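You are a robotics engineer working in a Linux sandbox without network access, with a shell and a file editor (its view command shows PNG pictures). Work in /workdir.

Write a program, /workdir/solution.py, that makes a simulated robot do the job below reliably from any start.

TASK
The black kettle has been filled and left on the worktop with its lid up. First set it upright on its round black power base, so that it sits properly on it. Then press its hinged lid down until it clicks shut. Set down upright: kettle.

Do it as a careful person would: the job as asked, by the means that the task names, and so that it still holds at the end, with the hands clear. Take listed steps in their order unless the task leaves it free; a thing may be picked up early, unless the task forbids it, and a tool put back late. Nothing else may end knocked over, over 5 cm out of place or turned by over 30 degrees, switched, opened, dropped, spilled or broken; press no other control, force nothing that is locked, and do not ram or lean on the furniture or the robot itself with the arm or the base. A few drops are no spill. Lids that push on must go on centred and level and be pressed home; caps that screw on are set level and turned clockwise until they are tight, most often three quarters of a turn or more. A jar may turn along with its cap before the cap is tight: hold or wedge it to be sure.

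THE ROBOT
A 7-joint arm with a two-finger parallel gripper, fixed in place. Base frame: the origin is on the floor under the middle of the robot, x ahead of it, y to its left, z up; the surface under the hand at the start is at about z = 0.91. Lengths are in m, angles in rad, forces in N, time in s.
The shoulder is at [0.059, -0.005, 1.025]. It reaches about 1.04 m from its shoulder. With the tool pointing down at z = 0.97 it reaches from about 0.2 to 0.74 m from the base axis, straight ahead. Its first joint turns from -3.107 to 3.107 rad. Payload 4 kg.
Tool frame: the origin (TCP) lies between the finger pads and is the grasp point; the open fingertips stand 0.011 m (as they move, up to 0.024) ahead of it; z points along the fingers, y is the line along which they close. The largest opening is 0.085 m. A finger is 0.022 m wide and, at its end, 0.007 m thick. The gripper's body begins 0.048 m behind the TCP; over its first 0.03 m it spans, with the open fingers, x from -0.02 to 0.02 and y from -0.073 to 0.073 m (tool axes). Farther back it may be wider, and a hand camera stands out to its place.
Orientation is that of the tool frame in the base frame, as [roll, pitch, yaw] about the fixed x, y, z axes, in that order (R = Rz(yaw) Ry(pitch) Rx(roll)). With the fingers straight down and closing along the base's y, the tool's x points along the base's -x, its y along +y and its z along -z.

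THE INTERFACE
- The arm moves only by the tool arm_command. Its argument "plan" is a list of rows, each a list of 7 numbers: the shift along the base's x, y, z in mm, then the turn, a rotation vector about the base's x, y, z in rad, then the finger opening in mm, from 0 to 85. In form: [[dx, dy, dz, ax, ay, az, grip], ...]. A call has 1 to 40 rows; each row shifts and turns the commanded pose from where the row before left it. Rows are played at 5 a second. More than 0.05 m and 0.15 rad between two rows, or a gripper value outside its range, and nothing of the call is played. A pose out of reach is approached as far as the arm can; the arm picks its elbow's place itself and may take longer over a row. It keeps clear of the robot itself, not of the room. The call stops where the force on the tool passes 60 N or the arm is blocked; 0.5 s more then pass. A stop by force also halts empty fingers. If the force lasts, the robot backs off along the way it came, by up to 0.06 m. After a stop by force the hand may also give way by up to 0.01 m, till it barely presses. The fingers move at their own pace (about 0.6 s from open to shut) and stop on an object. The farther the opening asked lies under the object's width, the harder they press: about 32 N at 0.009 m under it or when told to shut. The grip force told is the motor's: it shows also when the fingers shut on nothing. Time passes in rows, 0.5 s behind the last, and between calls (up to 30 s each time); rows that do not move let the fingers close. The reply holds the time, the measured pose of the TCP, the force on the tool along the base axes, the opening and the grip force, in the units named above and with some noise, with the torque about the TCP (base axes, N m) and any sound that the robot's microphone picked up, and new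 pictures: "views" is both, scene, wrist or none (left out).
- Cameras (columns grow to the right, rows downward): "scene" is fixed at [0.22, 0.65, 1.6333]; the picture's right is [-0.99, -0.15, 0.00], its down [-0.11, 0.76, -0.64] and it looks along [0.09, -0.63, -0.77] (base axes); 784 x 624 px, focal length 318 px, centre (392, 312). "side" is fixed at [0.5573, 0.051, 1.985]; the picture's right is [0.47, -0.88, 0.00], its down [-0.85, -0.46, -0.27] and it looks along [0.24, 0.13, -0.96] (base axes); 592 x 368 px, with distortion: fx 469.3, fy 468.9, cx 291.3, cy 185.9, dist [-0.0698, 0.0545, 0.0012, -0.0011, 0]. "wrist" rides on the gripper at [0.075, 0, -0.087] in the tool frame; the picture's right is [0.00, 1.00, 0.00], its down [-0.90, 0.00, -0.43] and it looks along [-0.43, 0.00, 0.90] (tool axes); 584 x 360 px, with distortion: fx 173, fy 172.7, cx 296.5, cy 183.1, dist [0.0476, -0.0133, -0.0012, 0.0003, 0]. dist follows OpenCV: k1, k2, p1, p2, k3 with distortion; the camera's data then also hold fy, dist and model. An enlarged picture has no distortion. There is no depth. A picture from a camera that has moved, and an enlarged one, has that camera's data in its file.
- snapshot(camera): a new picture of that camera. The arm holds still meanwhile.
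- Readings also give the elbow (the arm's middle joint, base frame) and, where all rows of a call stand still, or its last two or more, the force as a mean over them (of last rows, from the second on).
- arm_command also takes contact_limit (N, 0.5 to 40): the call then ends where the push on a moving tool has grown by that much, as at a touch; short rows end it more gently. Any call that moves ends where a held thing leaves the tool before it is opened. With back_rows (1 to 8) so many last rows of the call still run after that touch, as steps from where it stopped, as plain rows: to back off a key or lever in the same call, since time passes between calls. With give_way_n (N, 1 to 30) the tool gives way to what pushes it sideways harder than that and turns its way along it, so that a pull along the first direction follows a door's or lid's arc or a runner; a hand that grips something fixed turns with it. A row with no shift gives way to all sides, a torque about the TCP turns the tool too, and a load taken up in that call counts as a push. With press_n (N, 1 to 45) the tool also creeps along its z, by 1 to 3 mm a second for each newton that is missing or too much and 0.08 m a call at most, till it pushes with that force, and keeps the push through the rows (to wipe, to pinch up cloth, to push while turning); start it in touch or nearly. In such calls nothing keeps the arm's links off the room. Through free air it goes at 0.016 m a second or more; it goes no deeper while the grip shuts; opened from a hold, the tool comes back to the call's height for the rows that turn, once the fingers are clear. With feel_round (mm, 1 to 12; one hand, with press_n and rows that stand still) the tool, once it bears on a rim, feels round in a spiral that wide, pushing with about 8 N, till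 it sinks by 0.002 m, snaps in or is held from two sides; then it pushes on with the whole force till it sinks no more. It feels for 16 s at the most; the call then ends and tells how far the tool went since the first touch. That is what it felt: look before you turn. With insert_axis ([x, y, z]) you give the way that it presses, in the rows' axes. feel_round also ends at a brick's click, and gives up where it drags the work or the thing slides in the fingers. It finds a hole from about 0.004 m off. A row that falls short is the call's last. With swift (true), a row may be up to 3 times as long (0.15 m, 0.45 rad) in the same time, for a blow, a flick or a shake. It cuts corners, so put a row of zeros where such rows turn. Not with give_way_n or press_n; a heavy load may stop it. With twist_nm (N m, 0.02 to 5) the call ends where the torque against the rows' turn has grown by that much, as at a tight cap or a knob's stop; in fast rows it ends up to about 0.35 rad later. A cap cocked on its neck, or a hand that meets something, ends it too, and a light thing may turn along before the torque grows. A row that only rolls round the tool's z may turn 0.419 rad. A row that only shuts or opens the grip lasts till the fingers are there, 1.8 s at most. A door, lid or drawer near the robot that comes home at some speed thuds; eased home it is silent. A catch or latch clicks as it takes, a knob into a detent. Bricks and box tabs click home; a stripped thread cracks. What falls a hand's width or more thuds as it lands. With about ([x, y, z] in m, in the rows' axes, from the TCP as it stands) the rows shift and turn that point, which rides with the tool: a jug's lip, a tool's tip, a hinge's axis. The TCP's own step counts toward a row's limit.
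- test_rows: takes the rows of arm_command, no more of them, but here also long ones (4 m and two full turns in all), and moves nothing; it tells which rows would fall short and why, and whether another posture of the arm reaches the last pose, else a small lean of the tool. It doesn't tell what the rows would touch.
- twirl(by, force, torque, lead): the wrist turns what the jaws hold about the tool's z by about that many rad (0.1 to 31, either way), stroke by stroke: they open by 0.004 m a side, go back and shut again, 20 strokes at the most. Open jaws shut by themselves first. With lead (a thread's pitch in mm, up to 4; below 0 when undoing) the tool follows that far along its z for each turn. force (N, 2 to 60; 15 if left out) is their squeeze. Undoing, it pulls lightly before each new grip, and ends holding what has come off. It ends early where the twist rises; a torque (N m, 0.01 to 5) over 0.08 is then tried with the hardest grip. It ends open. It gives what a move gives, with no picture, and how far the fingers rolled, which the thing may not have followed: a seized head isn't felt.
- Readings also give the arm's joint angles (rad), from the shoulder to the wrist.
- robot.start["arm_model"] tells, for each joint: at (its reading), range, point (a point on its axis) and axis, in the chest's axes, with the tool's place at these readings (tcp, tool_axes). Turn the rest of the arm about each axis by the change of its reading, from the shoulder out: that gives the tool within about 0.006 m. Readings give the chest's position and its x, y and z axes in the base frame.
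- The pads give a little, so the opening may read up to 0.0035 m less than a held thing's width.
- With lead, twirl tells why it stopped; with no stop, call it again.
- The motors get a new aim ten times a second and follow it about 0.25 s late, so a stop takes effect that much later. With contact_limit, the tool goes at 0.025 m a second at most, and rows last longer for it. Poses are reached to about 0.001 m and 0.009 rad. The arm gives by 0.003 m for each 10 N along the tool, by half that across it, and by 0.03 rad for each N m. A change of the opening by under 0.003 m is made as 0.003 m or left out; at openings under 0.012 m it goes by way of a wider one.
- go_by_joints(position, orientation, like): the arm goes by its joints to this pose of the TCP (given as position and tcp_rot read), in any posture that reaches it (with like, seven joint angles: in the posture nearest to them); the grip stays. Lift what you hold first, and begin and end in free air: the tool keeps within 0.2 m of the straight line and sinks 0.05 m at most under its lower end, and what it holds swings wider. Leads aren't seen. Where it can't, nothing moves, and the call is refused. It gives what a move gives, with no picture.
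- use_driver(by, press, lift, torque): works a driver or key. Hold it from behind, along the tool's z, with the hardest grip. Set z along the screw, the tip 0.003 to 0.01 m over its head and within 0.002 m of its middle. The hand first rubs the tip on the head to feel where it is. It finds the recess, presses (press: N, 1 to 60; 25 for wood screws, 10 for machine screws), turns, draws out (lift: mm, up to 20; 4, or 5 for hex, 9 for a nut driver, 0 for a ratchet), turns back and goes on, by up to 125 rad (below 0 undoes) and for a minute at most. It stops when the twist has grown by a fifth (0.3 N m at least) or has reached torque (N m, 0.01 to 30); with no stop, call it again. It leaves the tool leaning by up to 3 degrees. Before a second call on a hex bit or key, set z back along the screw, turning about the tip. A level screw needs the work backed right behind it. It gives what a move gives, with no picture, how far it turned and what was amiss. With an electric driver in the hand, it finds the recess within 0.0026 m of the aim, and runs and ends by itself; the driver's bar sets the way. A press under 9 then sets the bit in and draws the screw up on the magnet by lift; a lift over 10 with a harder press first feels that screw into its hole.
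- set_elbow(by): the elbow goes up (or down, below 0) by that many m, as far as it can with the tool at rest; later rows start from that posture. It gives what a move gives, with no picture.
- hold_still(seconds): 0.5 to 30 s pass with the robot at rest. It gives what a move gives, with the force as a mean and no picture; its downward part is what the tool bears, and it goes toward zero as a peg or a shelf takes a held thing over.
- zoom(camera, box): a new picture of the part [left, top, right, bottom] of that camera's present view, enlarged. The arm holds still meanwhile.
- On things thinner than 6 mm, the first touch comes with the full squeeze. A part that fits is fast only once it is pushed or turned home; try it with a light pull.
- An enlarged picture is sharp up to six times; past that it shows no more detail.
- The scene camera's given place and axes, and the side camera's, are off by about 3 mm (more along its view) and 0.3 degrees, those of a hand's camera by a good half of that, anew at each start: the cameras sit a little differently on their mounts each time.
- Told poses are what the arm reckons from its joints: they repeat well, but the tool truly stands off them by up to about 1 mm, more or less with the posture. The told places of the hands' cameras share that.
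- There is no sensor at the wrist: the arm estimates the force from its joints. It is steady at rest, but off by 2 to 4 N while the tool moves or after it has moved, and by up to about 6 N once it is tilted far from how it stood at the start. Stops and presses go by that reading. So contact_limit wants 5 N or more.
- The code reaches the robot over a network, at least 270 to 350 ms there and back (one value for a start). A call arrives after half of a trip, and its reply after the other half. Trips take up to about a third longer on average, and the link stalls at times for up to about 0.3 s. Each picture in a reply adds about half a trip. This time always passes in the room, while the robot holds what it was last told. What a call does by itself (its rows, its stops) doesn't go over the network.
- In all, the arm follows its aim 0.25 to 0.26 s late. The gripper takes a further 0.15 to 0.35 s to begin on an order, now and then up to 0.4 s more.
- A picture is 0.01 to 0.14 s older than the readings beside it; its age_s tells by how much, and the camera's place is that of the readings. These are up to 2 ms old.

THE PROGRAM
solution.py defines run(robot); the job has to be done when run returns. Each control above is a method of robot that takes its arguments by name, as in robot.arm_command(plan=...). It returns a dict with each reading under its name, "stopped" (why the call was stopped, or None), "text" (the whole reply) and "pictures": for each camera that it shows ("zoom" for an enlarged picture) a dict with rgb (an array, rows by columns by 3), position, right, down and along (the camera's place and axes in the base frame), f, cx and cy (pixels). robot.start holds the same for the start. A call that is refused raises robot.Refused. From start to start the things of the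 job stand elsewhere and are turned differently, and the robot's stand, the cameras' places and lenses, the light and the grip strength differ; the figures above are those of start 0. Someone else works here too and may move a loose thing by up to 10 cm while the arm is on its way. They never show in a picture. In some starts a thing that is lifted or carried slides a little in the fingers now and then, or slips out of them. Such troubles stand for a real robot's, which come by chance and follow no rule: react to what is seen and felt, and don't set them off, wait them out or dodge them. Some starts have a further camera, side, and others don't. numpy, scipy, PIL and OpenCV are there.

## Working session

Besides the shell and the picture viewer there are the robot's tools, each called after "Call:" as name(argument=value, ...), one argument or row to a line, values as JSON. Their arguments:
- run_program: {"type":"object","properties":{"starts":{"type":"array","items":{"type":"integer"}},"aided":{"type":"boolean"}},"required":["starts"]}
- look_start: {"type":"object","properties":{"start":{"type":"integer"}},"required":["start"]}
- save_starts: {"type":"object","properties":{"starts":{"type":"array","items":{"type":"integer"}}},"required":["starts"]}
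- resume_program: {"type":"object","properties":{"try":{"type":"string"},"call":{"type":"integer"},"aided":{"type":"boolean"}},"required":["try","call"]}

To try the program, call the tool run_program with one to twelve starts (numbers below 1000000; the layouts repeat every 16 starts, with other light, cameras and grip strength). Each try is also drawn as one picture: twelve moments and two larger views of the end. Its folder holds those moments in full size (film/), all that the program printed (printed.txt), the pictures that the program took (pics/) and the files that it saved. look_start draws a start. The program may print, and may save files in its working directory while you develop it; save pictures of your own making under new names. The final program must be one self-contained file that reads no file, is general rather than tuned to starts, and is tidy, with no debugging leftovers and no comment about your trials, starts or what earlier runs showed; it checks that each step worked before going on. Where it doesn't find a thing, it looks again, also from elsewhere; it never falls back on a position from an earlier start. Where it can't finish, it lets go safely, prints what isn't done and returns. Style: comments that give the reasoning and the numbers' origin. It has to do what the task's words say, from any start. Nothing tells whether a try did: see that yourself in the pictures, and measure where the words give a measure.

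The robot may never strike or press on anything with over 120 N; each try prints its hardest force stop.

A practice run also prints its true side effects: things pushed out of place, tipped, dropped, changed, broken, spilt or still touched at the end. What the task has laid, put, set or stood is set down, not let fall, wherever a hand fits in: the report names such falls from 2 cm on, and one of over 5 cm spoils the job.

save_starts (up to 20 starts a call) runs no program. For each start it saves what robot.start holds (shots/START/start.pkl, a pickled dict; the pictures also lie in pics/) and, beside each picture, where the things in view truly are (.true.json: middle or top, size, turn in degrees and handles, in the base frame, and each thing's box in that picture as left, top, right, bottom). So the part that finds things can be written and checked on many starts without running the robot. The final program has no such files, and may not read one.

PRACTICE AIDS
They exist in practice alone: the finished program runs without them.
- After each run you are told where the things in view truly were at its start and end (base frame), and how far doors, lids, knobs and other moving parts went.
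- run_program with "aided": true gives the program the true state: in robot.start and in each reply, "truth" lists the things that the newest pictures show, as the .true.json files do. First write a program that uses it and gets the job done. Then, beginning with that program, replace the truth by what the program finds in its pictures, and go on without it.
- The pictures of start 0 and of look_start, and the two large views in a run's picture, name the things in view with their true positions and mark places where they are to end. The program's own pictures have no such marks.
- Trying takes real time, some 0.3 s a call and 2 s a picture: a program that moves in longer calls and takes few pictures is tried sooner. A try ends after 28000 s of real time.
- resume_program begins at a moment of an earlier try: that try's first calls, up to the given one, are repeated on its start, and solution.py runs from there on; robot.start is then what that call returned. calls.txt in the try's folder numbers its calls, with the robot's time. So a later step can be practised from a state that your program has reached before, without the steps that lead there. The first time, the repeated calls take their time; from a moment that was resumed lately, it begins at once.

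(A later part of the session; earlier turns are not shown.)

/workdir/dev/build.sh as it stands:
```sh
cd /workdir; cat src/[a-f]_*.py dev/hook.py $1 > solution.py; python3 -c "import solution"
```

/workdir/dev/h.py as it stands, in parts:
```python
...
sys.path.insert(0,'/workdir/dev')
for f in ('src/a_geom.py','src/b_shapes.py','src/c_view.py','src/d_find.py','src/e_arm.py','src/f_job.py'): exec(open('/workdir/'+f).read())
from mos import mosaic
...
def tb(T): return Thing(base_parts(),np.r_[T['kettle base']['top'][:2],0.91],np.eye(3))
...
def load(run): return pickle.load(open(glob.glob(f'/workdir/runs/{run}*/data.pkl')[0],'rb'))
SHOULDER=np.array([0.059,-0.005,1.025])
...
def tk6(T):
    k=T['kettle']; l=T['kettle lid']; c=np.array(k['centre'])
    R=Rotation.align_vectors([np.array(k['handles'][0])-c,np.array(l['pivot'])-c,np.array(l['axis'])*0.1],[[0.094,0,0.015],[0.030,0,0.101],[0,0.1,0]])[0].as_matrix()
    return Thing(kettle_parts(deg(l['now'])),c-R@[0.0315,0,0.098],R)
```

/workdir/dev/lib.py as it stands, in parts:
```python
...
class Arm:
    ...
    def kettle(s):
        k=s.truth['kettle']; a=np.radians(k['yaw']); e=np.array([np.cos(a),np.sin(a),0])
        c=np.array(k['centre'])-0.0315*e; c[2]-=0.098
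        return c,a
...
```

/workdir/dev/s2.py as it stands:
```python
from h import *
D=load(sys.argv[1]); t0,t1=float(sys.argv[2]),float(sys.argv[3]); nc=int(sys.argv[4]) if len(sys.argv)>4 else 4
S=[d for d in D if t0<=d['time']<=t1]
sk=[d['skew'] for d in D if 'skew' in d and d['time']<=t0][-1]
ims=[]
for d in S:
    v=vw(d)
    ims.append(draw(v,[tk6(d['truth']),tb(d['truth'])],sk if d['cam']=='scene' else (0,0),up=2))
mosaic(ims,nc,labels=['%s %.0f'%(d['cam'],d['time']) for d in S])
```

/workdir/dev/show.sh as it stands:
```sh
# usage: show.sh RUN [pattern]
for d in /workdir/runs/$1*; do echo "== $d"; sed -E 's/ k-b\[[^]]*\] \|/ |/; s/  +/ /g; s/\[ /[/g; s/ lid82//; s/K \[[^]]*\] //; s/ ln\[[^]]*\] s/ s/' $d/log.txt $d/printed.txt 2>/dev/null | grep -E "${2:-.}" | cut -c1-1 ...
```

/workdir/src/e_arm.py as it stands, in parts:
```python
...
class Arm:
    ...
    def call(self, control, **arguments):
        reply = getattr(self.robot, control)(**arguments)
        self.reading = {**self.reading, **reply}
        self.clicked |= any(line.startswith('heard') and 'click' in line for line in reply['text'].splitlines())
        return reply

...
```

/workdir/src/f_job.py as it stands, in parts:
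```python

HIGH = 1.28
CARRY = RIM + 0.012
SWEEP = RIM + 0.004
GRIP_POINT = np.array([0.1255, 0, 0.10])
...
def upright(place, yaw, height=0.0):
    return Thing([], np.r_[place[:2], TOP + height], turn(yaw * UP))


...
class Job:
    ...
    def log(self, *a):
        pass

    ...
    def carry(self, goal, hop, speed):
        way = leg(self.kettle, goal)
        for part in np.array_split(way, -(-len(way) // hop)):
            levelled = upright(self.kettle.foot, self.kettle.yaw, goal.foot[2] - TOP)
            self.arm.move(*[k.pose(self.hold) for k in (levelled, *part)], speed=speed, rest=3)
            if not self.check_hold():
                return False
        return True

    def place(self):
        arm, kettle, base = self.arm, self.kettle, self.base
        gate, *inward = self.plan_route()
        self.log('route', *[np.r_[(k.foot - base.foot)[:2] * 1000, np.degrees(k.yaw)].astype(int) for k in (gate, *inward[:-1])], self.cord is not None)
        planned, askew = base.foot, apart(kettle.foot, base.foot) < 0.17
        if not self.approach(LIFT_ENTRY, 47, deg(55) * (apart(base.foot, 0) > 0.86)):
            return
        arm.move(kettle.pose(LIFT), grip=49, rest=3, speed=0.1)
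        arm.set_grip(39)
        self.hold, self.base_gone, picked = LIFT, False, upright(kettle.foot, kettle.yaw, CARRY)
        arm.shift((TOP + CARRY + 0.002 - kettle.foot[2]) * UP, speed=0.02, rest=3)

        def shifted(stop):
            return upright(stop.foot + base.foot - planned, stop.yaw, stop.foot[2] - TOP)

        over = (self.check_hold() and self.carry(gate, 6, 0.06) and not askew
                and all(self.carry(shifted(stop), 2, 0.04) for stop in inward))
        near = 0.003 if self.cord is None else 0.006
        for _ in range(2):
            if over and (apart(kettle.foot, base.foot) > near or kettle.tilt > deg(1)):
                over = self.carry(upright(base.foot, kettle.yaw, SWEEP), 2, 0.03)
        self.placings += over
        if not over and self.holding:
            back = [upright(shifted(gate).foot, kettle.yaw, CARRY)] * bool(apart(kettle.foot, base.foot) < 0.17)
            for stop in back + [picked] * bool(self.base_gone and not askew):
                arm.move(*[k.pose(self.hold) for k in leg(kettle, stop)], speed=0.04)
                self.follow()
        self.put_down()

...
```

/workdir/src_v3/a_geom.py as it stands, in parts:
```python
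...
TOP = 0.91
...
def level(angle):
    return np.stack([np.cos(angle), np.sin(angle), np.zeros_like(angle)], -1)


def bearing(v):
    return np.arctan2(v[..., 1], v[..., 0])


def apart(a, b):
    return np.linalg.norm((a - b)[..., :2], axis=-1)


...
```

```bash
cd /workdir && sh dev/show.sh 034 | grep -v "swing \[" | sed -E 's/ q\[.*//' | cut -c1-150
```

```text
== /workdir/runs/034_start21
 12.5 survey y91 s0.41 B s0.46 | eK[1 1 0] ey-0.3 eB[3 2] T k-b[31 326 0] ln[0. 0.] by-165 | F[-1 1 2] g85.1/0
 REFUSED go_by_joints it found no way there; nothing moved [0.32, -0.27, 1.28] [-1.02, -0.49, 0.0, 1.91, -0.38, 0.77, 0.45]
 18.6 find 1.43 0.57 0.75
 18.6 kettle y92 s0.57 B s0.46 | eK[1 -2 0] ey0.1 eB[3 2] T k-b[31 326 0] ln[0. 0.] by-165 | F[-1 1 1] g85.1/0
 22.4 base y92 s0.57 B s0.77 | eK[1 -2 0] ey0.1 eB[1 -1] T k-b[31 326 0] ln[0. 0.] by-165 | F[0 1 1] g85.1/0
 22.4 route [2.0, 205.0, 57.0] [-17.0, 57.0, 57.0] 0.0
 REFUSED go_by_joints it found no way there; nothing moved [0.33, -0.37, 1.28] [-1.1, -0.35, 0.0, 2.15, -0.0, 0.0, 0.0]
 33.8 ready y93 s0.59 B s0.77 | eK[1 0 0] ey0.9 eB[1 -1] T k-b[31 326 0] ln[0. 0.] by-165 | F[-2 0 4] g47.4/0
 48.6 hold y93 s0.61 B s0.00 | eK[1 -1 -1] ey0.9 eB[1 -1] T k-b[34 323 41] ln[1.5 1.1] by-165 n0 | F[-2 0 -12] g44.5/23
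 52.5 hold y73 s0.64 B s0.57 | eK[2 -1 0] ey1.1 eB[2 -3] T k-b[16 256 36] ln[0.8 0.3] by-165 n16 | F[-2 0 -11] g44.5/23
 56.0 hold y59 s0.71 B s0.61 | eK[1 -1 -1] ey1.3 eB[2 -3] T k-b[6 203 34] ln[0.1 0.2] by-165 n22 | F[-4 1 -12] g44.5/23
 60.2 hold y58 s0.71 B s0.57 | eK[1 -3 -1] ey1.3 eB[2 -2] T k-b[0 168 37] ln[-0.6 -0.1] by-165 n21 | F[-1 1 -12] g44.5/23
 63.6 hold y58 s0.73 B s0.55 | eK[1 -1 -1] ey1.0 eB[2 -2] T k-b[-4 130 36] ln[-0.1 0. ] by-165 n22 | F[-2 0 -11] g44.5/23
 67.8 hold y57 s0.71 B s0.56 | eK[1 -2 0] ey0.7 eB[2 -2] T k-b[-10 94 36] ln[0. -0.4] by-165 n31 | F[-2 0 -12] g44.5/22
 71.3 hold y57 s0.49 B s0.74 | eK[1 0 0] ey0.6 eB[1 -3] T k-b[-17 56 34] ln[-0.5 -0.5] by-165 n52 | F[-1 0 -12] g44.5/23
 75.2 hold y57 s0.71 B s0.73 | eK[1 -1 0] ey0.6 eB[2 -3] T k-b[-9 27 35] ln[0.2 -0.6] by-165 n54 | F[-2 0 -13] g44.5/22
 78.2 hold y58 s0.64 B s0.72 | eK[0 1 -2] ey0.4 eB[2 -4] T k-b[3 -3 16] ln[-0.1 -0.1] by-165 n56 | F[-1 2 -9] g43.5/19
 STOP stopped in row 6: the arm was blocked; the commanded pose is now the measured one
 81.4 hold y59 s0.63 B s0.72 | eK[1 1 -1] ey0.5 eB[2 -4] T k-b[3 -4 16] ln[0.3 -0.3] by-165 n56 | F[-1 1 -6] g43.5/20
 STOP stopped in row 7: the force on the tool changed by as much as was asked; the commanded pos
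 84.3 down y59 s0.63 B s0.72 | eK[1 1 -2] ey1.2 eB[2 -4] T k-b[2 -4 18] ln[1.4 0.4] by-165 | F[0 1 -5] g43.5/19
 99.9 find 1.43 0.56 0.73
 99.9 kettle y57 s0.56 B s0.72 | eK[0 2 0] ey-0.1 eB[2 -4] T k-b[1 -3 16] ln[-0.1 0. ] by-165 | F[-1 1 0] g46.4/0
107.6 base y57 s0.59 B s0.73 | eK[1 1 -2] ey-0.2 eB[2 -3] T k-b[1 -3 16] ln[-0.1 0. ] by-165 | F[-1 0 0] g46.4/0
114.2 ready y58 s0.60 B s0.73 | eK[0 3 -1] ey0.1 eB[2 -3] T k-b[1 -3 16] ln[-0.1 0. ] by-165 | F[-3 0 1] g0.0/34
123.3 pushed y58 s0.60 B s0.73 | eK[0 3 -1] ey0.1 eB[2 -3] T k-b[1 -3 16] ln[-0.1 0. ] by-165 lid3 | F[-2 2 2] g0.0/34
 STOP stopped in row 12: the force on the tool changed by as much as was asked; the commanded po
 heard: click 137.1
137.1 pressed 1.0 -1.67 11.0 15.0
 REFUSED go_by_joints it found no way there; nothing moved [0.24, -0.44, 1.28] [-1.37, -0.32, 0.0, 2.13, 0.0, -0.0, -0.0]
149.8 find 1.43 0.39 0.12
149.8 find 0.0 0.51 0.0
149.8 kettle y57 s0.51 B s0.73 | eK[0 2 0] ey-0.3 eB[2 -3] T k-b[1 -3 16] ln[-0.1 0. ] by-165 lid-0 | F[-1 0 1] g0.0/34
158.2 base y57 s0.56 B s0.72 | eK[2 -1 -3] ey-0.3 eB[2 -2] T k-b[1 -3 16] ln[-0.1 0. ] by-165 lid-0 | F[-1 0 0] g0.0/35
Done; lean 0.4
== /workdir/runs/034_start27
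 12.7 survey y-166 s0.41 B s0.38 | eK[1 1 0] ey1.3 eB[2 0] T k-b[-121 308 0] ln[-0.1 0. ] by-1 | F[2 2 -1] g85.3/0
 18.2 find 1.43 0.51 0.29
 18.2 kettle y-167 s0.51 B s0.38 | eK[0 -1 0] ey-0.4 eB[2 0] T k-b[-121 308 0] ln[-0.1 0. ] by-1 | F[1 0 0] g85.3/0
 22.6 base y-167 s0.51 B s0.74 | eK[0 -1 0] ey-0.4 eB[1 0] T k-b[-121 308 0] ln[-0.1 0. ] by-1 | F[1 1 0] g85.3/0
 22.6 route [-168.0, 124.0, 118.0] [-48.0, 35.0, 118.0] 0.0
 34.4 ready y-167 s0.53 B s0.74 | eK[0 0 0] ey-0.2 eB[1 0] T k-b[-121 308 0] ln[-0.1 0. ] by-1 | F[0 0 2] g47.3/0
 48.8 hold y-169 s0.57 B s0.60 | eK[-1 -1 0] ey-0.5 eB[-1 1] T k-b[-118 304 34] ln[1.7 0.7] by-1 n48 | F[1 1 -14] g45.1/20
 54.1 hold y153 s0.56 B s0.53 | eK[1 -1 -2] ey-1.0 eB[-1 1] T k-b[-145 210 33] ln[0.7 -0.1] by-1 n52 | F[0 1 -14] g44.7/17
 59.9 hold y119 s0.56 B s0.46 | eK[1 0 -4] ey-0.7 eB[-1 0] T k-b[-168 124 38] ln[0.3 -0. ] by-1 n42 | F[0 4 -14] g44.7/18
 63.4 hold y118 s0.56 B s0.51 | eK[1 -1 -3] ey-1.2 eB[-1 0] T k-b[-140 103 37] ln[-0. 0.1] by-1 n40 | F[0 1 -16] g44.7/18
 66.8 hold y118 s0.57 B s0.44 | eK[1 0 -4] ey-1.2 eB[-1 2] T k-b[-109 80 37] ln[0.3 -0. ] by-1 n36 | F[-1 1 -14] g44.7/18
 71.1 hold y119 s0.58 B s0.44 | eK[0 -1 -4] ey-1.2 eB[-1 0] T k-b[-78 59 40] ln[0.7 0.1] by-1 n31 | F[-1 1 -15] g44.7/19
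 74.5 hold y119 s0.55 B s0.50 | eK[1 0 -5] ey-1.0 eB[0 -1] T k-b[-51 36 39] ln[0.7 0.2] by-1 n27 | F[1 1 -14] g44.7/18
 78.4 hold y119 s0.55 B s0.68 | eK[2 0 -4] ey-0.8 eB[1 -1] T k-b[-26 18 39] ln[0.2 0.1] by-1 n46 | F[0 2 -15] g44.7/18
 81.4 hold y118 s0.60 B s0.71 | eK[2 1 -4] ey-1.1 eB[0 -2] T k-b[-4 -2 39] ln[0.8 -0.5] by-2 n59 | F[0 0 -15] g44.7/18
 STOP stopped in row 17: the force on the tool changed by as much as was asked; the commanded po
 86.3 down y119 s0.60 B s0.71 | eK[1 0 -5] ey-1.0 eB[0 -1] T k-b[-2 0 18] ln[1.2 0. ] by-3 | F[0 1 -8] g44.7/18
103.5 find 1.43 0.51 0.73
103.5 kettle y119 s0.51 B s0.71 | eK[1 0 0] ey0.2 eB[0 -2] T k-b[-5 0 16] ln[-0.2 -0. ] by-3 | F[2 3 0] g46.4/0
110.6 base y119 s0.61 B s0.68 | eK[1 1 -1] ey-0.1 eB[2 -2] T k-b[-5 0 16] ln[-0.2 -0. ] by-3 | F[3 1 1] g46.4/0
116.2 ready y119 s0.60 B s0.68 | eK[0 0 -2] ey0.8 eB[2 -2] T k-b[-5 0 16] ln[-0.2 -0. ] by-3 | F[-1 1 0] g0.0/30
124.8 pushed y119 s0.60 B s0.68 | eK[0 0 -2] ey0.8 eB[2 -2] T k-b[-5 0 16] ln[-0.2 -0. ] by-3 lid3 | F[2 0 0] g0.0/30
 STOP stopped in row 9: the force on the tool changed by as much as was asked; the commanded pos
 heard: click 134.7
134.7 pressed 1.0 -0.65 9.8 9.0
146.2 find 1.43 0.38 0.07
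146.2 find 0.0 0.47 0.0
146.2 kettle y118 s0.47 B s0.68 | eK[-1 -1 -1] ey-0.9 eB[2 -2] T k-b[-5 0 16] ln[-0.2 -0. ] by-3 lid-0 | F[0 1 2] g0.0/30
154.0 base y118 s0.57 B s0.65 | eK[0 1 -2] ey-0.6 eB[1 -1] T k-b[-5 0 16] ln[-0.2 -0. ] by-3 lid-0 | F[1 1 -1] g0.0/31
Done; lean 0.8
== /workdir/runs/034_start28
 15.6 survey y-51 s0.41 B s0.48 | eK[0 -2 0] ey0.3 eB[4 -2] T k-b[-153 269 0] ln[-0.1 0.1] by-97 | F[0 2 -1] g85.2/0
 21.3 find 1.43 0.46 0.51
 21.3 kettle y-50 s0.46 B s0.48 | eK[0 3 0] ey0.7 eB[4 -2] T k-b[-153 269 0] ln[-0.1 0.1] by-97 | F[-1 0 -2] g85.2/0
 25.4 base y-50 s0.46 B s0.79 | eK[0 3 0] ey0.7 eB[1 -1] T k-b[-153 269 0] ln[-0.1 0.1] by-97 | F[-2 2 0] g85.2/0
 25.4 swivel -106.42 -91.67 49.98
 33.7 ready y-51 s0.64 B s0.79 | eK[1 0 0] ey0.4 eB[1 -1] T k-b[-153 269 0] ln[-0.1 0.1] by-97 | F[0 1 0] g42.5/0
 48.2 swivelled y-157 s0.64 B s0.79 | eK[-3 13 0] ey3.7 eB[1 -1] T k-b[-180 267 0] ln[0.4 -0.8] by-97 | F[-1 -3 -3] g23.3/26
 61.3 find 1.43 0.55 0.51
 61.3 kettle y-160 s0.55 B s0.79 | eK[2 0 0] ey-0.0 eB[1 -1] T k-b[-182 268 0] ln[-0.1 -0. ] by-97 | F[-1 2 -2] g41.5/0
 65.6 base y-160 s0.55 B s0.75 | eK[2 0 0] ey-0.0 eB[2 -2] T k-b[-182 268 0] ln[-0.1 -0. ] by-97 | F[-2 2 0] g41.5/0
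 65.6 route [-13.0, 205.0, 111.0] [-22.0, 55.0, 111.0] 0.0
 78.1 ready y-160 s0.62 B s0.75 | eK[1 1 0] ey-0.1 eB[2 -2] T k-b[-182 268 0] ln[-0.1 -0. ] by-97 | F[0 2 -1] g46.8/0
 93.5 hold y-160 s0.64 B s0.66 | eK[1 1 -1] ey0.1 eB[3 -2] T k-b[-178 269 39] ln[2. -0.2] by-97 n67 | F[-1 1 -15] g43.9/20
100.0 hold y156 s0.64 B s0.76 | eK[2 0 0] ey0.4 eB[2 -3] T k-b[-95 237 37] ln[0.1 0.1] by-97 n41 | F[-2 1 -15] g43.9/20
107.0 hold y112 s0.53 B s0.67 | eK[1 -1 0] ey0.2 eB[3 -2] T k-b[-12 205 35] ln[0.2 0.2] by-97 n41 | F[-2 1 -15] g44.4/20
110.6 hold y111 s0.53 B s0.69 | eK[1 0 0] ey0.0 eB[2 -2] T k-b[-15 166 35] ln[0.3 -0.1] by-97 n28 | F[-2 0 -15] g43.9/21
114.3 hold y112 s0.59 B s0.65 | eK[3 -1 1] ey0.6 eB[2 -2] T k-b[-16 129 35] ln[0. -0.] by-97 n21 | F[-2 2 -15] g43.9/21
117.8 hold y111 s0.64 B s0.38 | eK[1 -1 1] ey0.1 eB[2 -2] T k-b[-20 93 34] ln[-0.6 0.1] by-97 n8 | F[-2 0 -15] g43.9/20
121.2 hold y111 s0.63 B s0.35 | eK[3 0 0] ey0.5 eB[3 -1] T k-b[-23 54 35] ln[-0.3 -0.2] by-97 n13 | F[-3 2 -14] g43.9/20
124.6 hold y112 s0.70 B s0.68 | eK[3 0 0] ey0.6 eB[3 -3] T k-b[-6 18 34] ln[0. -0.] by-97 n43 | F[-2 2 -16] g43.9/20
127.4 hold y112 s0.68 B s0.70 | eK[3 -1 1] ey0.7 eB[3 -2] T k-b[0 0 34] ln[-0.7 -0.1] by-97 n54 | F[-2 1 -14] g43.9/20
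 STOP stopped in row 15: the force on the tool changed by as much as was asked; the commanded po
131.9 down y112 s0.68 B s0.70 | eK[5 1 0] ey1.5 eB[3 -2] T k-b[-1 -1 16] ln[0.2 0.1] by-97 | F[0 2 -8] g43.9/20
147.2 find 1.43 0.5 0.65
147.2 kettle y110 s0.50 B s0.70 | eK[3 1 2] ey0.2 eB[3 -2] T k-b[0 -2 16] ln[-0.1 -0.1] by-97 | F[-1 2 -2] g48.7/0
154.2 base y111 s0.54 B s0.69 | eK[4 0 1] ey0.9 eB[3 -2] T k-b[0 -2 16] ln[-0.1 -0.1] by-97 | F[-2 1 -2] g48.7/0
159.1 ready y110 s0.57 B s0.69 | eK[0 3 1] ey-0.4 eB[3 -2] T k-b[0 -2 16] ln[-0.1 -0.1] by-97 | F[-1 2 -1] g0.0/23
167.7 pushed y110 s0.57 B s0.69 | eK[0 3 1] ey-0.4 eB[3 -2] T k-b[0 -2 16] ln[-0.1 -0.1] by-97 lid3 | F[-3 3 0] g0.0/23
 STOP stopped in row 12: the force on the tool changed by as much as was asked; the commanded po
 heard: click 181.1
181.1 pressed 1.0 -3.16 15.7 15.0
191.9 find 1.43 0.38 0.12
191.9 find 0.0 0.49 0.0
191.9 kettle y110 s0.49 B s0.69 | eK[2 0 1] ey-0.3 eB[3 -2] T k-b[0 -2 16] ln[-0.1 -0.1] by-97 lid-0 | F[-2 2 2] g0.0/24
199.5 base y110 s0.53 B s0.67 | eK[3 -1 0] ey0.2 eB[3 -2] T k-b[0 -2 16] ln[-0.1 -0.1] by-97 lid-0 | F[-1 1 -2] g0.0/23
Done; lean 0.7
== /workdir/runs/034_start31
 12.0 survey y28 s0.29 B s0.43 | eK[-4 6 0] ey-3.7 eB[-1 0] T k-b[-137 256 0] ln[0.1 0. ] by-173 | F[0 -1 1] g85.1/0
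 17.4 find 1.43 0.49 0.38
 17.4 kettle y31 s0.49 B s0.43 | eK[-2 -1 0] ey-0.1 eB[-1 0] T k-b[-137 256 0] ln[0.1 0. ] by-173 | F[-1 -1 2] g85.1/0
 21.5 base y31 s0.49 B s0.78 | eK[-2 -1 0] ey-0.1 eB[-3 -1] T k-b[-137 256 0] ln[0.1 0. ] by-173 | F[-1 0 2] g85.1/0
 21.5 swivel 24.86 101.15 39.74
 32.0 ready y31 s0.53 B s0.78 | eK[-1 2 0] ey-0.6 eB[-3 -1] T k-b[-137 256 0] ln[0.1 0. ] by-173 | F[-1 -1 1] g41.6/0
 42.1 swivelled y56 s0.53 B s0.78 | eK[-11 -1 0] ey-3.1 eB[-3 -1] T k-b[-134 262 0] ln[0.3 0.5] by-173 | F[3 -3 2] g23.1/23
 54.2 find 1.43 0.46 0.3
 54.2 kettle y59 s0.46 B s0.78 | eK[-1 0 0] ey-0.1 eB[-3 -1] T k-b[-134 262 0] ln[0. 0.1] by-173 | F[-1 -1 1] g41.6/0
 58.2 base y59 s0.46 B s0.78 | eK[-1 0 0] ey-0.1 eB[-2 -1] T k-b[-134 262 0] ln[0. 0.1] by-173 | F[-1 -2 0] g41.6/0
 58.2 route [-128.0, 161.0, 106.0] [-50.0, 33.0, 106.0] 0.0
 68.2 ready y59 s0.53 B s0.78 | eK[-2 2 0] ey-0.3 eB[-2 -1] T k-b[-134 262 0] ln[0. 0.1] by-173 | F[-2 -2 0] g46.9/0
 82.9 hold y60 s0.44 B s0.77 | eK[0 2 -2] ey1.0 eB[-1 -2] T k-b[-137 261 42] ln[2.9 0.1] by-173 n77 | F[-2 -2 -13] g44.0/18
 88.2 hold y87 s0.56 B s0.69 | eK[-1 3 -3] ey1.7 eB[-1 -2] T k-b[-131 201 36] ln[1.5 0.2] by-173 n47 | F[-2 -3 -12] g44.0/19
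 92.2 hold y105 s0.61 B s0.64 | eK[-1 -1 1] ey0.4 eB[-2 -2] T k-b[-131 159 36] ln[0.8 0.3] by-173 n28 | F[-1 -2 -11] g44.0/19
 95.7 hold y105 s0.61 B s0.58 | eK[-2 0 1] ey0.6 eB[-2 -2] T k-b[-112 127 34] ln[0. 0.5] by-173 n16 | F[0 -1 -13] g44.0/20
 99.3 hold y105 s0.60 B s0.22 | eK[-2 -1 2] ey0.5 eB[-2 -2] T k-b[-91 95 34] ln[0. 0.1] by-173 n15 | F[-1 -1 -13] g44.0/19
102.6 hold y107 s0.60 B s0.33 | eK[-2 -1 1] ey0.4 eB[0 -1] T k-b[-68 65 33] ln[-0.2 0.2] by-173 n18 | F[-1 -1 -12] g44.4/20
106.0 hold y106 s0.60 B s0.44 | eK[-3 -1 1] ey-0.1 eB[0 -2] T k-b[-51 33 33] ln[-0. -0.] by-173 n15 | F[-2 -1 -12] g44.4/20
109.7 hold y106 s0.62 B s0.63 | eK[-4 0 1] ey-0.6 eB[-1 -2] T k-b[-22 16 34] ln[0.4 0.3] by-173 n55 | F[-2 -1 -13] g44.4/20
112.7 hold y107 s0.64 B s0.76 | eK[-4 -1 1] ey-0.5 eB[-1 -1] T k-b[4 0 33] ln[0.1 0. ] by-173 n57 | F[-2 -2 -12] g44.4/19
 STOP stopped in row 14: the force on the tool changed by as much as was asked; the commanded po
117.0 down y106 s0.64 B s0.76 | eK[-3 -1 1] ey-0.3 eB[-1 -1] T k-b[4 -1 18] ln[1. -0.] by-173 | F[0 0 -6] g44.4/20
138.2 find 1.43 0.45 0.64
138.2 kettle y106 s0.45 B s0.76 | eK[-4 3 1] ey-0.8 eB[-1 -1] T k-b[4 0 16] ln[0.1 0.1] by-173 | F[-1 -2 1] g48.8/0
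145.4 base y106 s0.54 B s0.72 | eK[-3 2 0] ey-0.7 eB[-1 -1] T k-b[4 0 16] ln[0.1 0.1] by-173 | F[-2 -2 1] g48.8/0
150.6 ready y106 s0.52 B s0.72 | eK[-4 3 0] ey-0.8 eB[-1 -1] T k-b[4 0 16] ln[0.1 0.1] by-173 | F[-2 -3 2] g0.0/22
158.8 pushed y106 s0.52 B s0.72 | eK[-4 3 0] ey-0.8 eB[-1 -1] T k-b[4 0 16] ln[0.1 0.1] by-173 lid3 | F[-2 -1 2] g0.0/21
 STOP stopped in row 11: the force on the tool changed by as much as was asked; the commanded po
 heard: click 170.4
170.4 pressed 1.0 -2.18 12.1 12.0
181.7 find 1.43 0.35 0.04
181.7 find 0.0 0.47 0.0
181.7 kettle y106 s0.47 B s0.72 | eK[-5 3 0] ey-0.9 eB[-1 -1] T k-b[4 0 16] ln[0.1 0.1] by-173 lid-0 | F[-3 0 2] g0.0/21
189.4 base y106 s0.54 B s0.72 | eK[-3 2 -1] ey-0.8 eB[-2 0] T k-b[4 0 16] ln[0.1 0.1] by-173 lid-0 | F[-3 -3 1] g0.0/21
Done; lean 0.8
```

View /workdir/runs/034_start21/film.png

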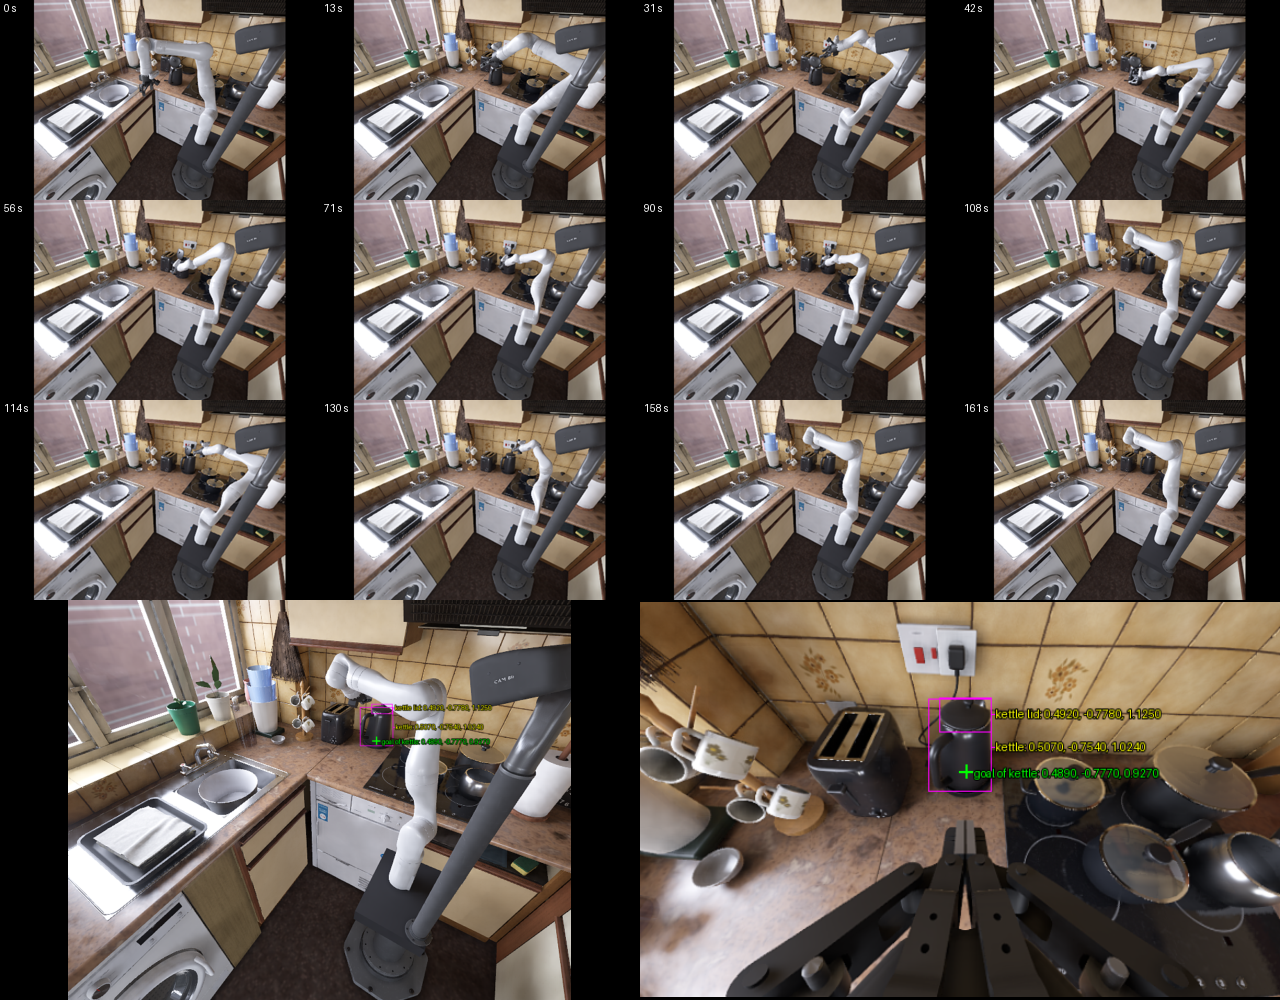

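```bash
cd /workdir && grep -E "hold|ready|swing" runs/034_start21/log.txt | sed -E 's/K \[.*\| F/F/' | cut -c1-170; cd dev; python3 - <<'E'
from h import *
D=load('034_start21')
for d in D:
    if 70<d['time']<86: print(round(d['time']),d['p'],np.array(d['elbow']),Rotation.from_matrix(d['R']).as_euler('xyz'), np.linalg.norm(d['p']-0.31*d['R'][:,2]-SHOULDER))
E
python3 s2.py 034_start21 70 86 4
```

```text
   swing [-0.3 -0.  -0.6  1.1 -0.   2.   2.9] [-0.2 -0.4  0.   1.8 -0.   0.9  0.1] far top 1.43 low 1.22
   swing [-0.2 -0.4  0.   1.8 -0.   0.9  0.1] [-0.9 -0.3  0.   1.7 -0.2  0.8  0.3] far top 1.43 low 1.26
   swing [-0.9 -0.3  0.   1.7 -0.2  0.8  0.3] [-1.1  0.1  0.1  1.4 -0.2  0.8  0.2] far top 1.48 low 1.26
   swing [-1.1  0.1  0.1  1.4 -0.2  0.8  0.2] [-2.3  0.6 -1.8  1.5 -0.1  0.9  1. ] far top 1.47 low 1.14
 33.8 ready     F[-2  0  4] g47.4/0 q[-2.1  1.  -1.4  2.1  0.2  0.2  1.3]
 48.6 hold      F[ -2   0 -12] g44.5/23 q[-1.9  0.9 -1.4  1.9  0.3  0.3  1.3]
 52.5 hold      F[ -2   0 -11] g44.5/23 q[-1.7  0.7 -1.1  1.9  0.1 -0.   1.1]
 56.0 hold      F[ -4   1 -12] g44.5/23 q[-1.3  0.5 -0.6  1.8 -0.  -0.1  1. ]
 60.2 hold      F[ -1   1 -12] g44.5/23 q[-1.4  0.6 -0.7  1.7 -0.  -0.   1. ]
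 63.6 hold      F[ -2   0 -11] g44.5/23 q[-1.4  0.7 -0.7  1.6  0.   0.1  1. ]
 67.8 hold      F[ -2   0 -12] g44.5/22 q[-1.4  0.7 -0.7  1.5  0.   0.1  1. ]
 71.3 hold      F[ -1   0 -12] g44.5/23 q[-1.4  0.8 -0.7  1.4  0.   0.2  1.1]
 75.2 hold      F[ -2   0 -13] g44.5/22 q[-1.4  0.8 -0.7  1.2  0.1  0.3  1.1]
 78.2 hold      F[-1  2 -9] g43.5/19 q[-1.4  0.9 -0.7  1.1  0.1  0.3  1.1]
 81.4 hold      F[-1  1 -6] g43.5/20 q[-1.4  0.9 -0.7  1.1  0.1  0.3  1.1]
   swing [-2.1  0.3 -1.1  1.4 -0.3  0.7  0.9] [-1.3  0.  -0.1  1.6 -0.3  0.4  0.4] far top 1.45 low 1.23
   swing [-1.3  0.  -0.1  1.6 -0.3  0.4  0.4] [-0.3  0.3  0.   1.3  0.9  1.3 -1.3] far top 1.46 low 1.20
114.2 ready     F[-3  0  1] g0.0/34 q[-2.1  0.8 -1.4  1.4  0.5  0.4  0.3]
   swing [-2.4  0.8 -1.7  1.4  0.3  0.8  0.5] [-1.4  0.  -0.2  1.6 -0.3  0.4  0.4] far top 1.43 low 1.16
   swing [-1.4  0.  -0.2  1.6 -0.3  0.4  0.4] [-0.3  0.3  0.   1.3  0.9  1.3 -1.3] far top 1.46 low 1.20
71 [ 0.543 -0.619  1.043] [ 0.095 -0.293  1.325] [ 2.447 -0.8    0.276] 0.5695237404742077
75 [ 0.552 -0.647  1.044] [ 0.108 -0.307  1.309] [ 2.435 -0.791  0.285] 0.5968676725738592
78 [ 0.56  -0.676  1.025] [ 0.118 -0.331  1.278] [ 2.468 -0.798  0.269] 0.6243974336641126
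81 [ 0.559 -0.676  1.025] [ 0.117 -0.33   1.279] [ 2.459 -0.796  0.272] 0.622276101032705
```

View /workdir/m.png

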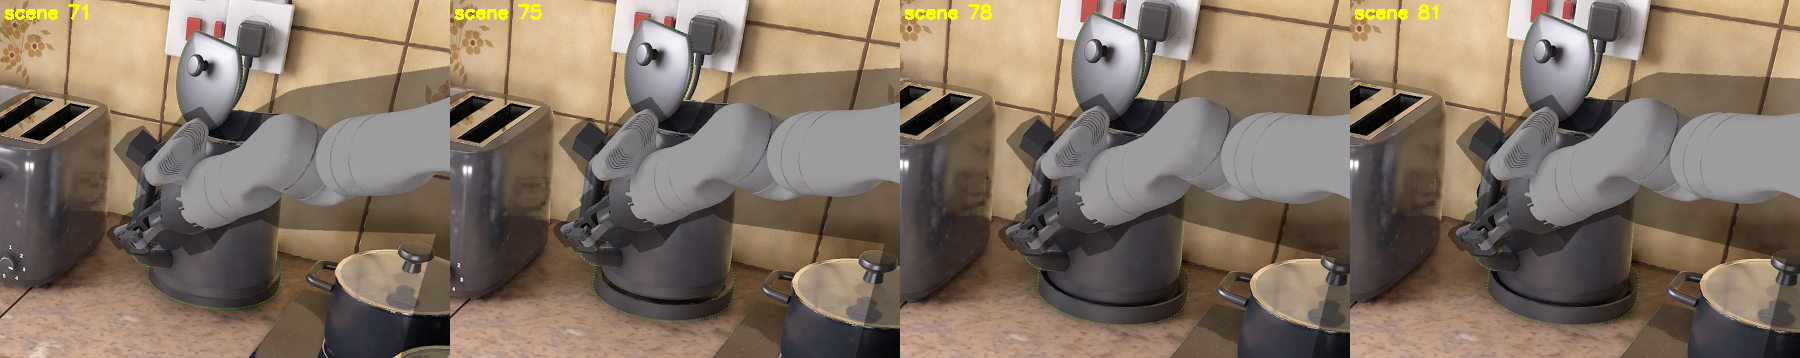

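```bash
cd /workdir/dev && python3 - <<'E'
from h import *
import re
for run in ['034_start21','030_start20','030_start22','030_start25','030_start17','023_start7','023_start13','034_start27','030_start16']:
    f=glob.glob(f'/workdir/runs/{run}/log.txt')+glob.glob(f'/workdir/runs/{run}/printed.txt')
    Q={}
    for l in open(f[0]):
        m=re.match(r'\s*([\d.]+) hold.* q\[(.*)\]',l)
        if m: Q[round(float(m[1]))]=np.array(m[2].split(),float)
    D=load(run); print(run); n=0
    for d in D:
        if d.get('tag')=='hold':
            q=Q.get(round(round(d['time'],1)))
            if q is None: continue
            K=tk6(d['truth']); B=tb(d['truth'])
            if apart(K.foot,B.foot)>0.07: continue
            e=np.array(d['elbow']); w=d['p']-0.31*d['R'][:,2]; s=SHOULDER
            M=2.32*(e-s)*0.52+0.93*(e+0.37*(w-e)-s)+0.68*(e+0.85*(w-e)-s)+0.68*(w+0.06*d['R'][:,2]-s)+0.5*(w+0.14*d['R'][:,2]-s)+1.2*(w+0.21*d['R'][:,2]-s)+1.48*(K.foot+0.01*level(K.yaw)-s)
            q1=bearing(e-s) if q[1]>0 else bearing(s-e)
            print('  t%.0f r%.3f total %.1f j2 %.1f off %.2f elbow z %.3f tcp z %.3f'%(d['time'],apart(K.foot,0),9.81*np.linalg.norm(M[:2]),9.81*M@level(q1),q1-bearing(K.foot-s),e[2],d['p'][2]),q); n+=1
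            if n>4: break
E
```

```text
034_start21
  t71 r0.862 total 37.1 j2 34.4 off -0.40 elbow z 1.325 tcp z 1.043 [-1.4  0.8 -0.7  1.4  0.   0.2  1.1]
  t75 r0.891 total 38.8 j2 36.6 off -0.35 elbow z 1.309 tcp z 1.044 [-1.4  0.8 -0.7  1.2  0.1  0.3  1.1]
  t78 r0.923 total 40.8 j2 38.8 off -0.33 elbow z 1.278 tcp z 1.025 [-1.4  0.9 -0.7  1.1  0.1  0.3  1.1]
  t81 r0.923 total 40.7 j2 38.7 off -0.33 elbow z 1.279 tcp z 1.025 [-1.4  0.9 -0.7  1.1  0.1  0.3  1.1]
030_start20
  t76 r0.835 total 34.0 j2 28.6 off -0.67 elbow z 1.327 tcp z 1.041 [-0.8  0.8 -0.9  1.5 -0.2  0.3  1.5]
  t80 r0.863 total 35.6 j2 31.2 off -0.59 elbow z 1.319 tcp z 1.042 [-0.7  0.8 -0.9  1.4 -0.1  0.3  1.5]
  t83 r0.895 total 37.5 j2 33.8 off -0.53 elbow z 1.305 tcp z 1.042 [-0.7  0.9 -0.8  1.3 -0.1  0.4  1.4]
030_start22
  t130 r0.859 total 35.8 j2 34.7 off -0.22 elbow z 1.354 tcp z 1.040 [-0.4  0.7 -0.5  1.5 -0.6 -0.   1.4]
  t134 r0.890 total 37.7 j2 37.0 off -0.14 elbow z 1.341 tcp z 1.038 [-0.3  0.7 -0.3  1.4 -0.6  0.1  1.4]
  t137 r0.916 total 39.4 j2 39.1 off -0.09 elbow z 1.321 tcp z 1.026 [-0.3  0.8 -0.3  1.3 -0.6  0.1  1.4]
030_start25
  t165 r0.814 total 33.4 j2 25.9 off -0.86 elbow z 1.270 tcp z 1.058 [-1.   1.  -1.2  1.5  0.1  0.4  1.6]
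  t169 r0.835 total 34.7 j2 27.6 off -0.82 elbow z 1.254 tcp z 1.056 [-1.   1.  -1.2  1.4  0.1  0.5  1.6]
  t172 r0.858 total 36.2 j2 29.6 off -0.78 elbow z 1.239 tcp z 1.057 [-1.   1.1 -1.2  1.3  0.1  0.6  1.6]
  t234 r0.859 total 35.9 j2 29.2 off -0.79 elbow z 1.239 tcp z 1.047 [-1.   1.1 -1.3  1.3  0.3  0.5  1.4]
  t332 r0.807 total 32.5 j2 24.6 off -0.86 elbow z 1.268 tcp z 1.033 [-1.   1.  -1.3  1.7  1.1  0.3  0.5]
030_start17
  t122 r0.791 total 31.6 j2 30.7 off 0.34 elbow z 1.390 tcp z 1.043 [ 0.1  0.5  0.5  1.8 -1.9  0.5  2.5]
  t126 r0.813 total 32.8 j2 32.0 off 0.31 elbow z 1.381 tcp z 1.043 [ 0.   0.6  0.5  1.7 -1.8  0.6  2.5]
  t129 r0.822 total 33.4 j2 32.7 off 0.29 elbow z 1.375 tcp z 1.043 [ 0.   0.6  0.5  1.7 -1.8  0.6  2.4]
023_start7
  t118 r0.844 total 34.6 j2 28.7 off -0.70 elbow z 1.305 tcp z 1.045 [-0.8  0.9 -1.   1.5 -0.1  0.2  1.5]
  t122 r0.885 total 36.9 j2 32.2 off -0.60 elbow z 1.294 tcp z 1.045 [-0.7  0.9 -0.9  1.4 -0.1  0.3  1.5]
  t126 r0.907 total 38.3 j2 34.0 off -0.57 elbow z 1.279 tcp z 1.046 [-0.7  0.9 -0.9  1.3 -0.1  0.4  1.5]
  t178 r0.906 total 38.2 j2 32.9 off -0.63 elbow z 1.244 tcp z 1.043 [-0.8  1.  -1.2  1.3  0.7  0.4  0.9]
  t269 r0.848 total 35.4 j2 28.2 off -0.80 elbow z 1.211 tcp z 1.038 [-0.9  1.1 -1.4  1.5  1.   0.5  0.7]
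023_start13
  t84 r0.879 total 37.1 j2 36.4 off -0.15 elbow z 1.346 tcp z 1.040 [-0.3  0.7 -0.4  1.4 -0.4  0.1  1.3]
  t87 r0.893 total 38.0 j2 37.2 off -0.16 elbow z 1.336 tcp z 1.039 [-0.4  0.7 -0.4  1.3 -0.4  0.1  1.3]
  t92 r0.908 total 38.9 j2 38.1 off -0.19 elbow z 1.324 tcp z 1.040 [-0.4  0.8 -0.4  1.3 -0.4  0.2  1.4]
  t95 r0.920 total 39.6 j2 38.6 off -0.20 elbow z 1.312 tcp z 1.029 [-0.5  0.8 -0.4  1.2 -0.4  0.2  1.4]
  t99 r0.921 total 39.7 j2 38.6 off -0.21 elbow z 1.309 tcp z 1.026 [-0.5  0.8 -0.5  1.2 -0.4  0.2  1.4]
034_start27
  t74 r0.776 total 30.4 j2 30.0 off -0.20 elbow z 1.399 tcp z 1.055 [-0.3  0.5 -0.1  1.8 -1.5  0.6  2.6]
  t78 r0.801 total 32.1 j2 31.7 off -0.18 elbow z 1.388 tcp z 1.055 [-0.3  0.5 -0.1  1.6 -1.4  0.7  2.5]
  t81 r0.827 total 33.6 j2 33.3 off -0.16 elbow z 1.377 tcp z 1.055 [-0.3  0.6 -0.   1.6 -1.4  0.7  2.4]
030_start16
  t75 r0.799 total 31.9 j2 31.8 off -0.06 elbow z 1.390 tcp z 1.050 [-0.2  0.5  0.1  1.7 -1.6  0.7  2.6]
  t79 r0.827 total 33.5 j2 33.4 off -0.05 elbow z 1.379 tcp z 1.050 [-0.2  0.6  0.1  1.6 -1.5  0.7  2.5]
  t82 r0.852 total 35.1 j2 35.1 off -0.03 elbow z 1.366 tcp z 1.048 [-0.2  0.6  0.1  1.5 -1.5  0.7  2.4]
  t137 r0.843 total 34.5 j2 34.3 off -0.08 elbow z 1.367 tcp z 1.031 [-0.2  0.6 -0.   1.6 -1.8  0.5  2.7]
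  t215 r0.800 total 32.2 j2 30.6 off 0.42 elbow z 1.376 tcp z 1.038 [ 0.3  0.6  0.6  1.8 -1.9  0.7  2.6]
```

```bash
cd /workdir && cat > dev/sub.py <<'E'
def sub(path, pairs):
    s=open('/workdir/'+path).read()
    for a,b in pairs:
        assert s.count(a)==1,(a,s.count(a))
        s=s.replace(a,b)
    open('/workdir/'+path,'w').write(s)
E
python3 - <<'E'
exec(open('dev/sub.py').read())
sub('src/f_job.py',[
("""        for part in np.array_split(way, -(-len(way) // hop)):
            levelled = upright(self.kettle.foot, self.kettle.yaw, goal.foot[2] - TOP)
""","""        for part in np.array_split(way, -(-len(way) // hop)):
            drop = self.arm.reading['elbow'][2] - 1.25
            if apart(self.base.foot, 0) > FAR and apart(part[-1].foot, 0) > FAR - 0.06 and drop > 0.04:
                self.arm.call('set_elbow', by=-drop)
                self.log('elbow', drop, self.arm.reading['elbow'], self.arm.reading['joint angles'], self.arm.tcp)
            levelled = upright(self.kettle.foot, self.kettle.yaw, goal.foot[2] - TOP)
"""),
("(apart(base.foot, 0) > 0.86)","(apart(base.foot, 0) > FAR)"),
("HIGH = 1.28\n","HIGH = 1.28\nFAR = 0.86\n"),
])
E
sh dev/build.sh
```

```text
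(no output)
```

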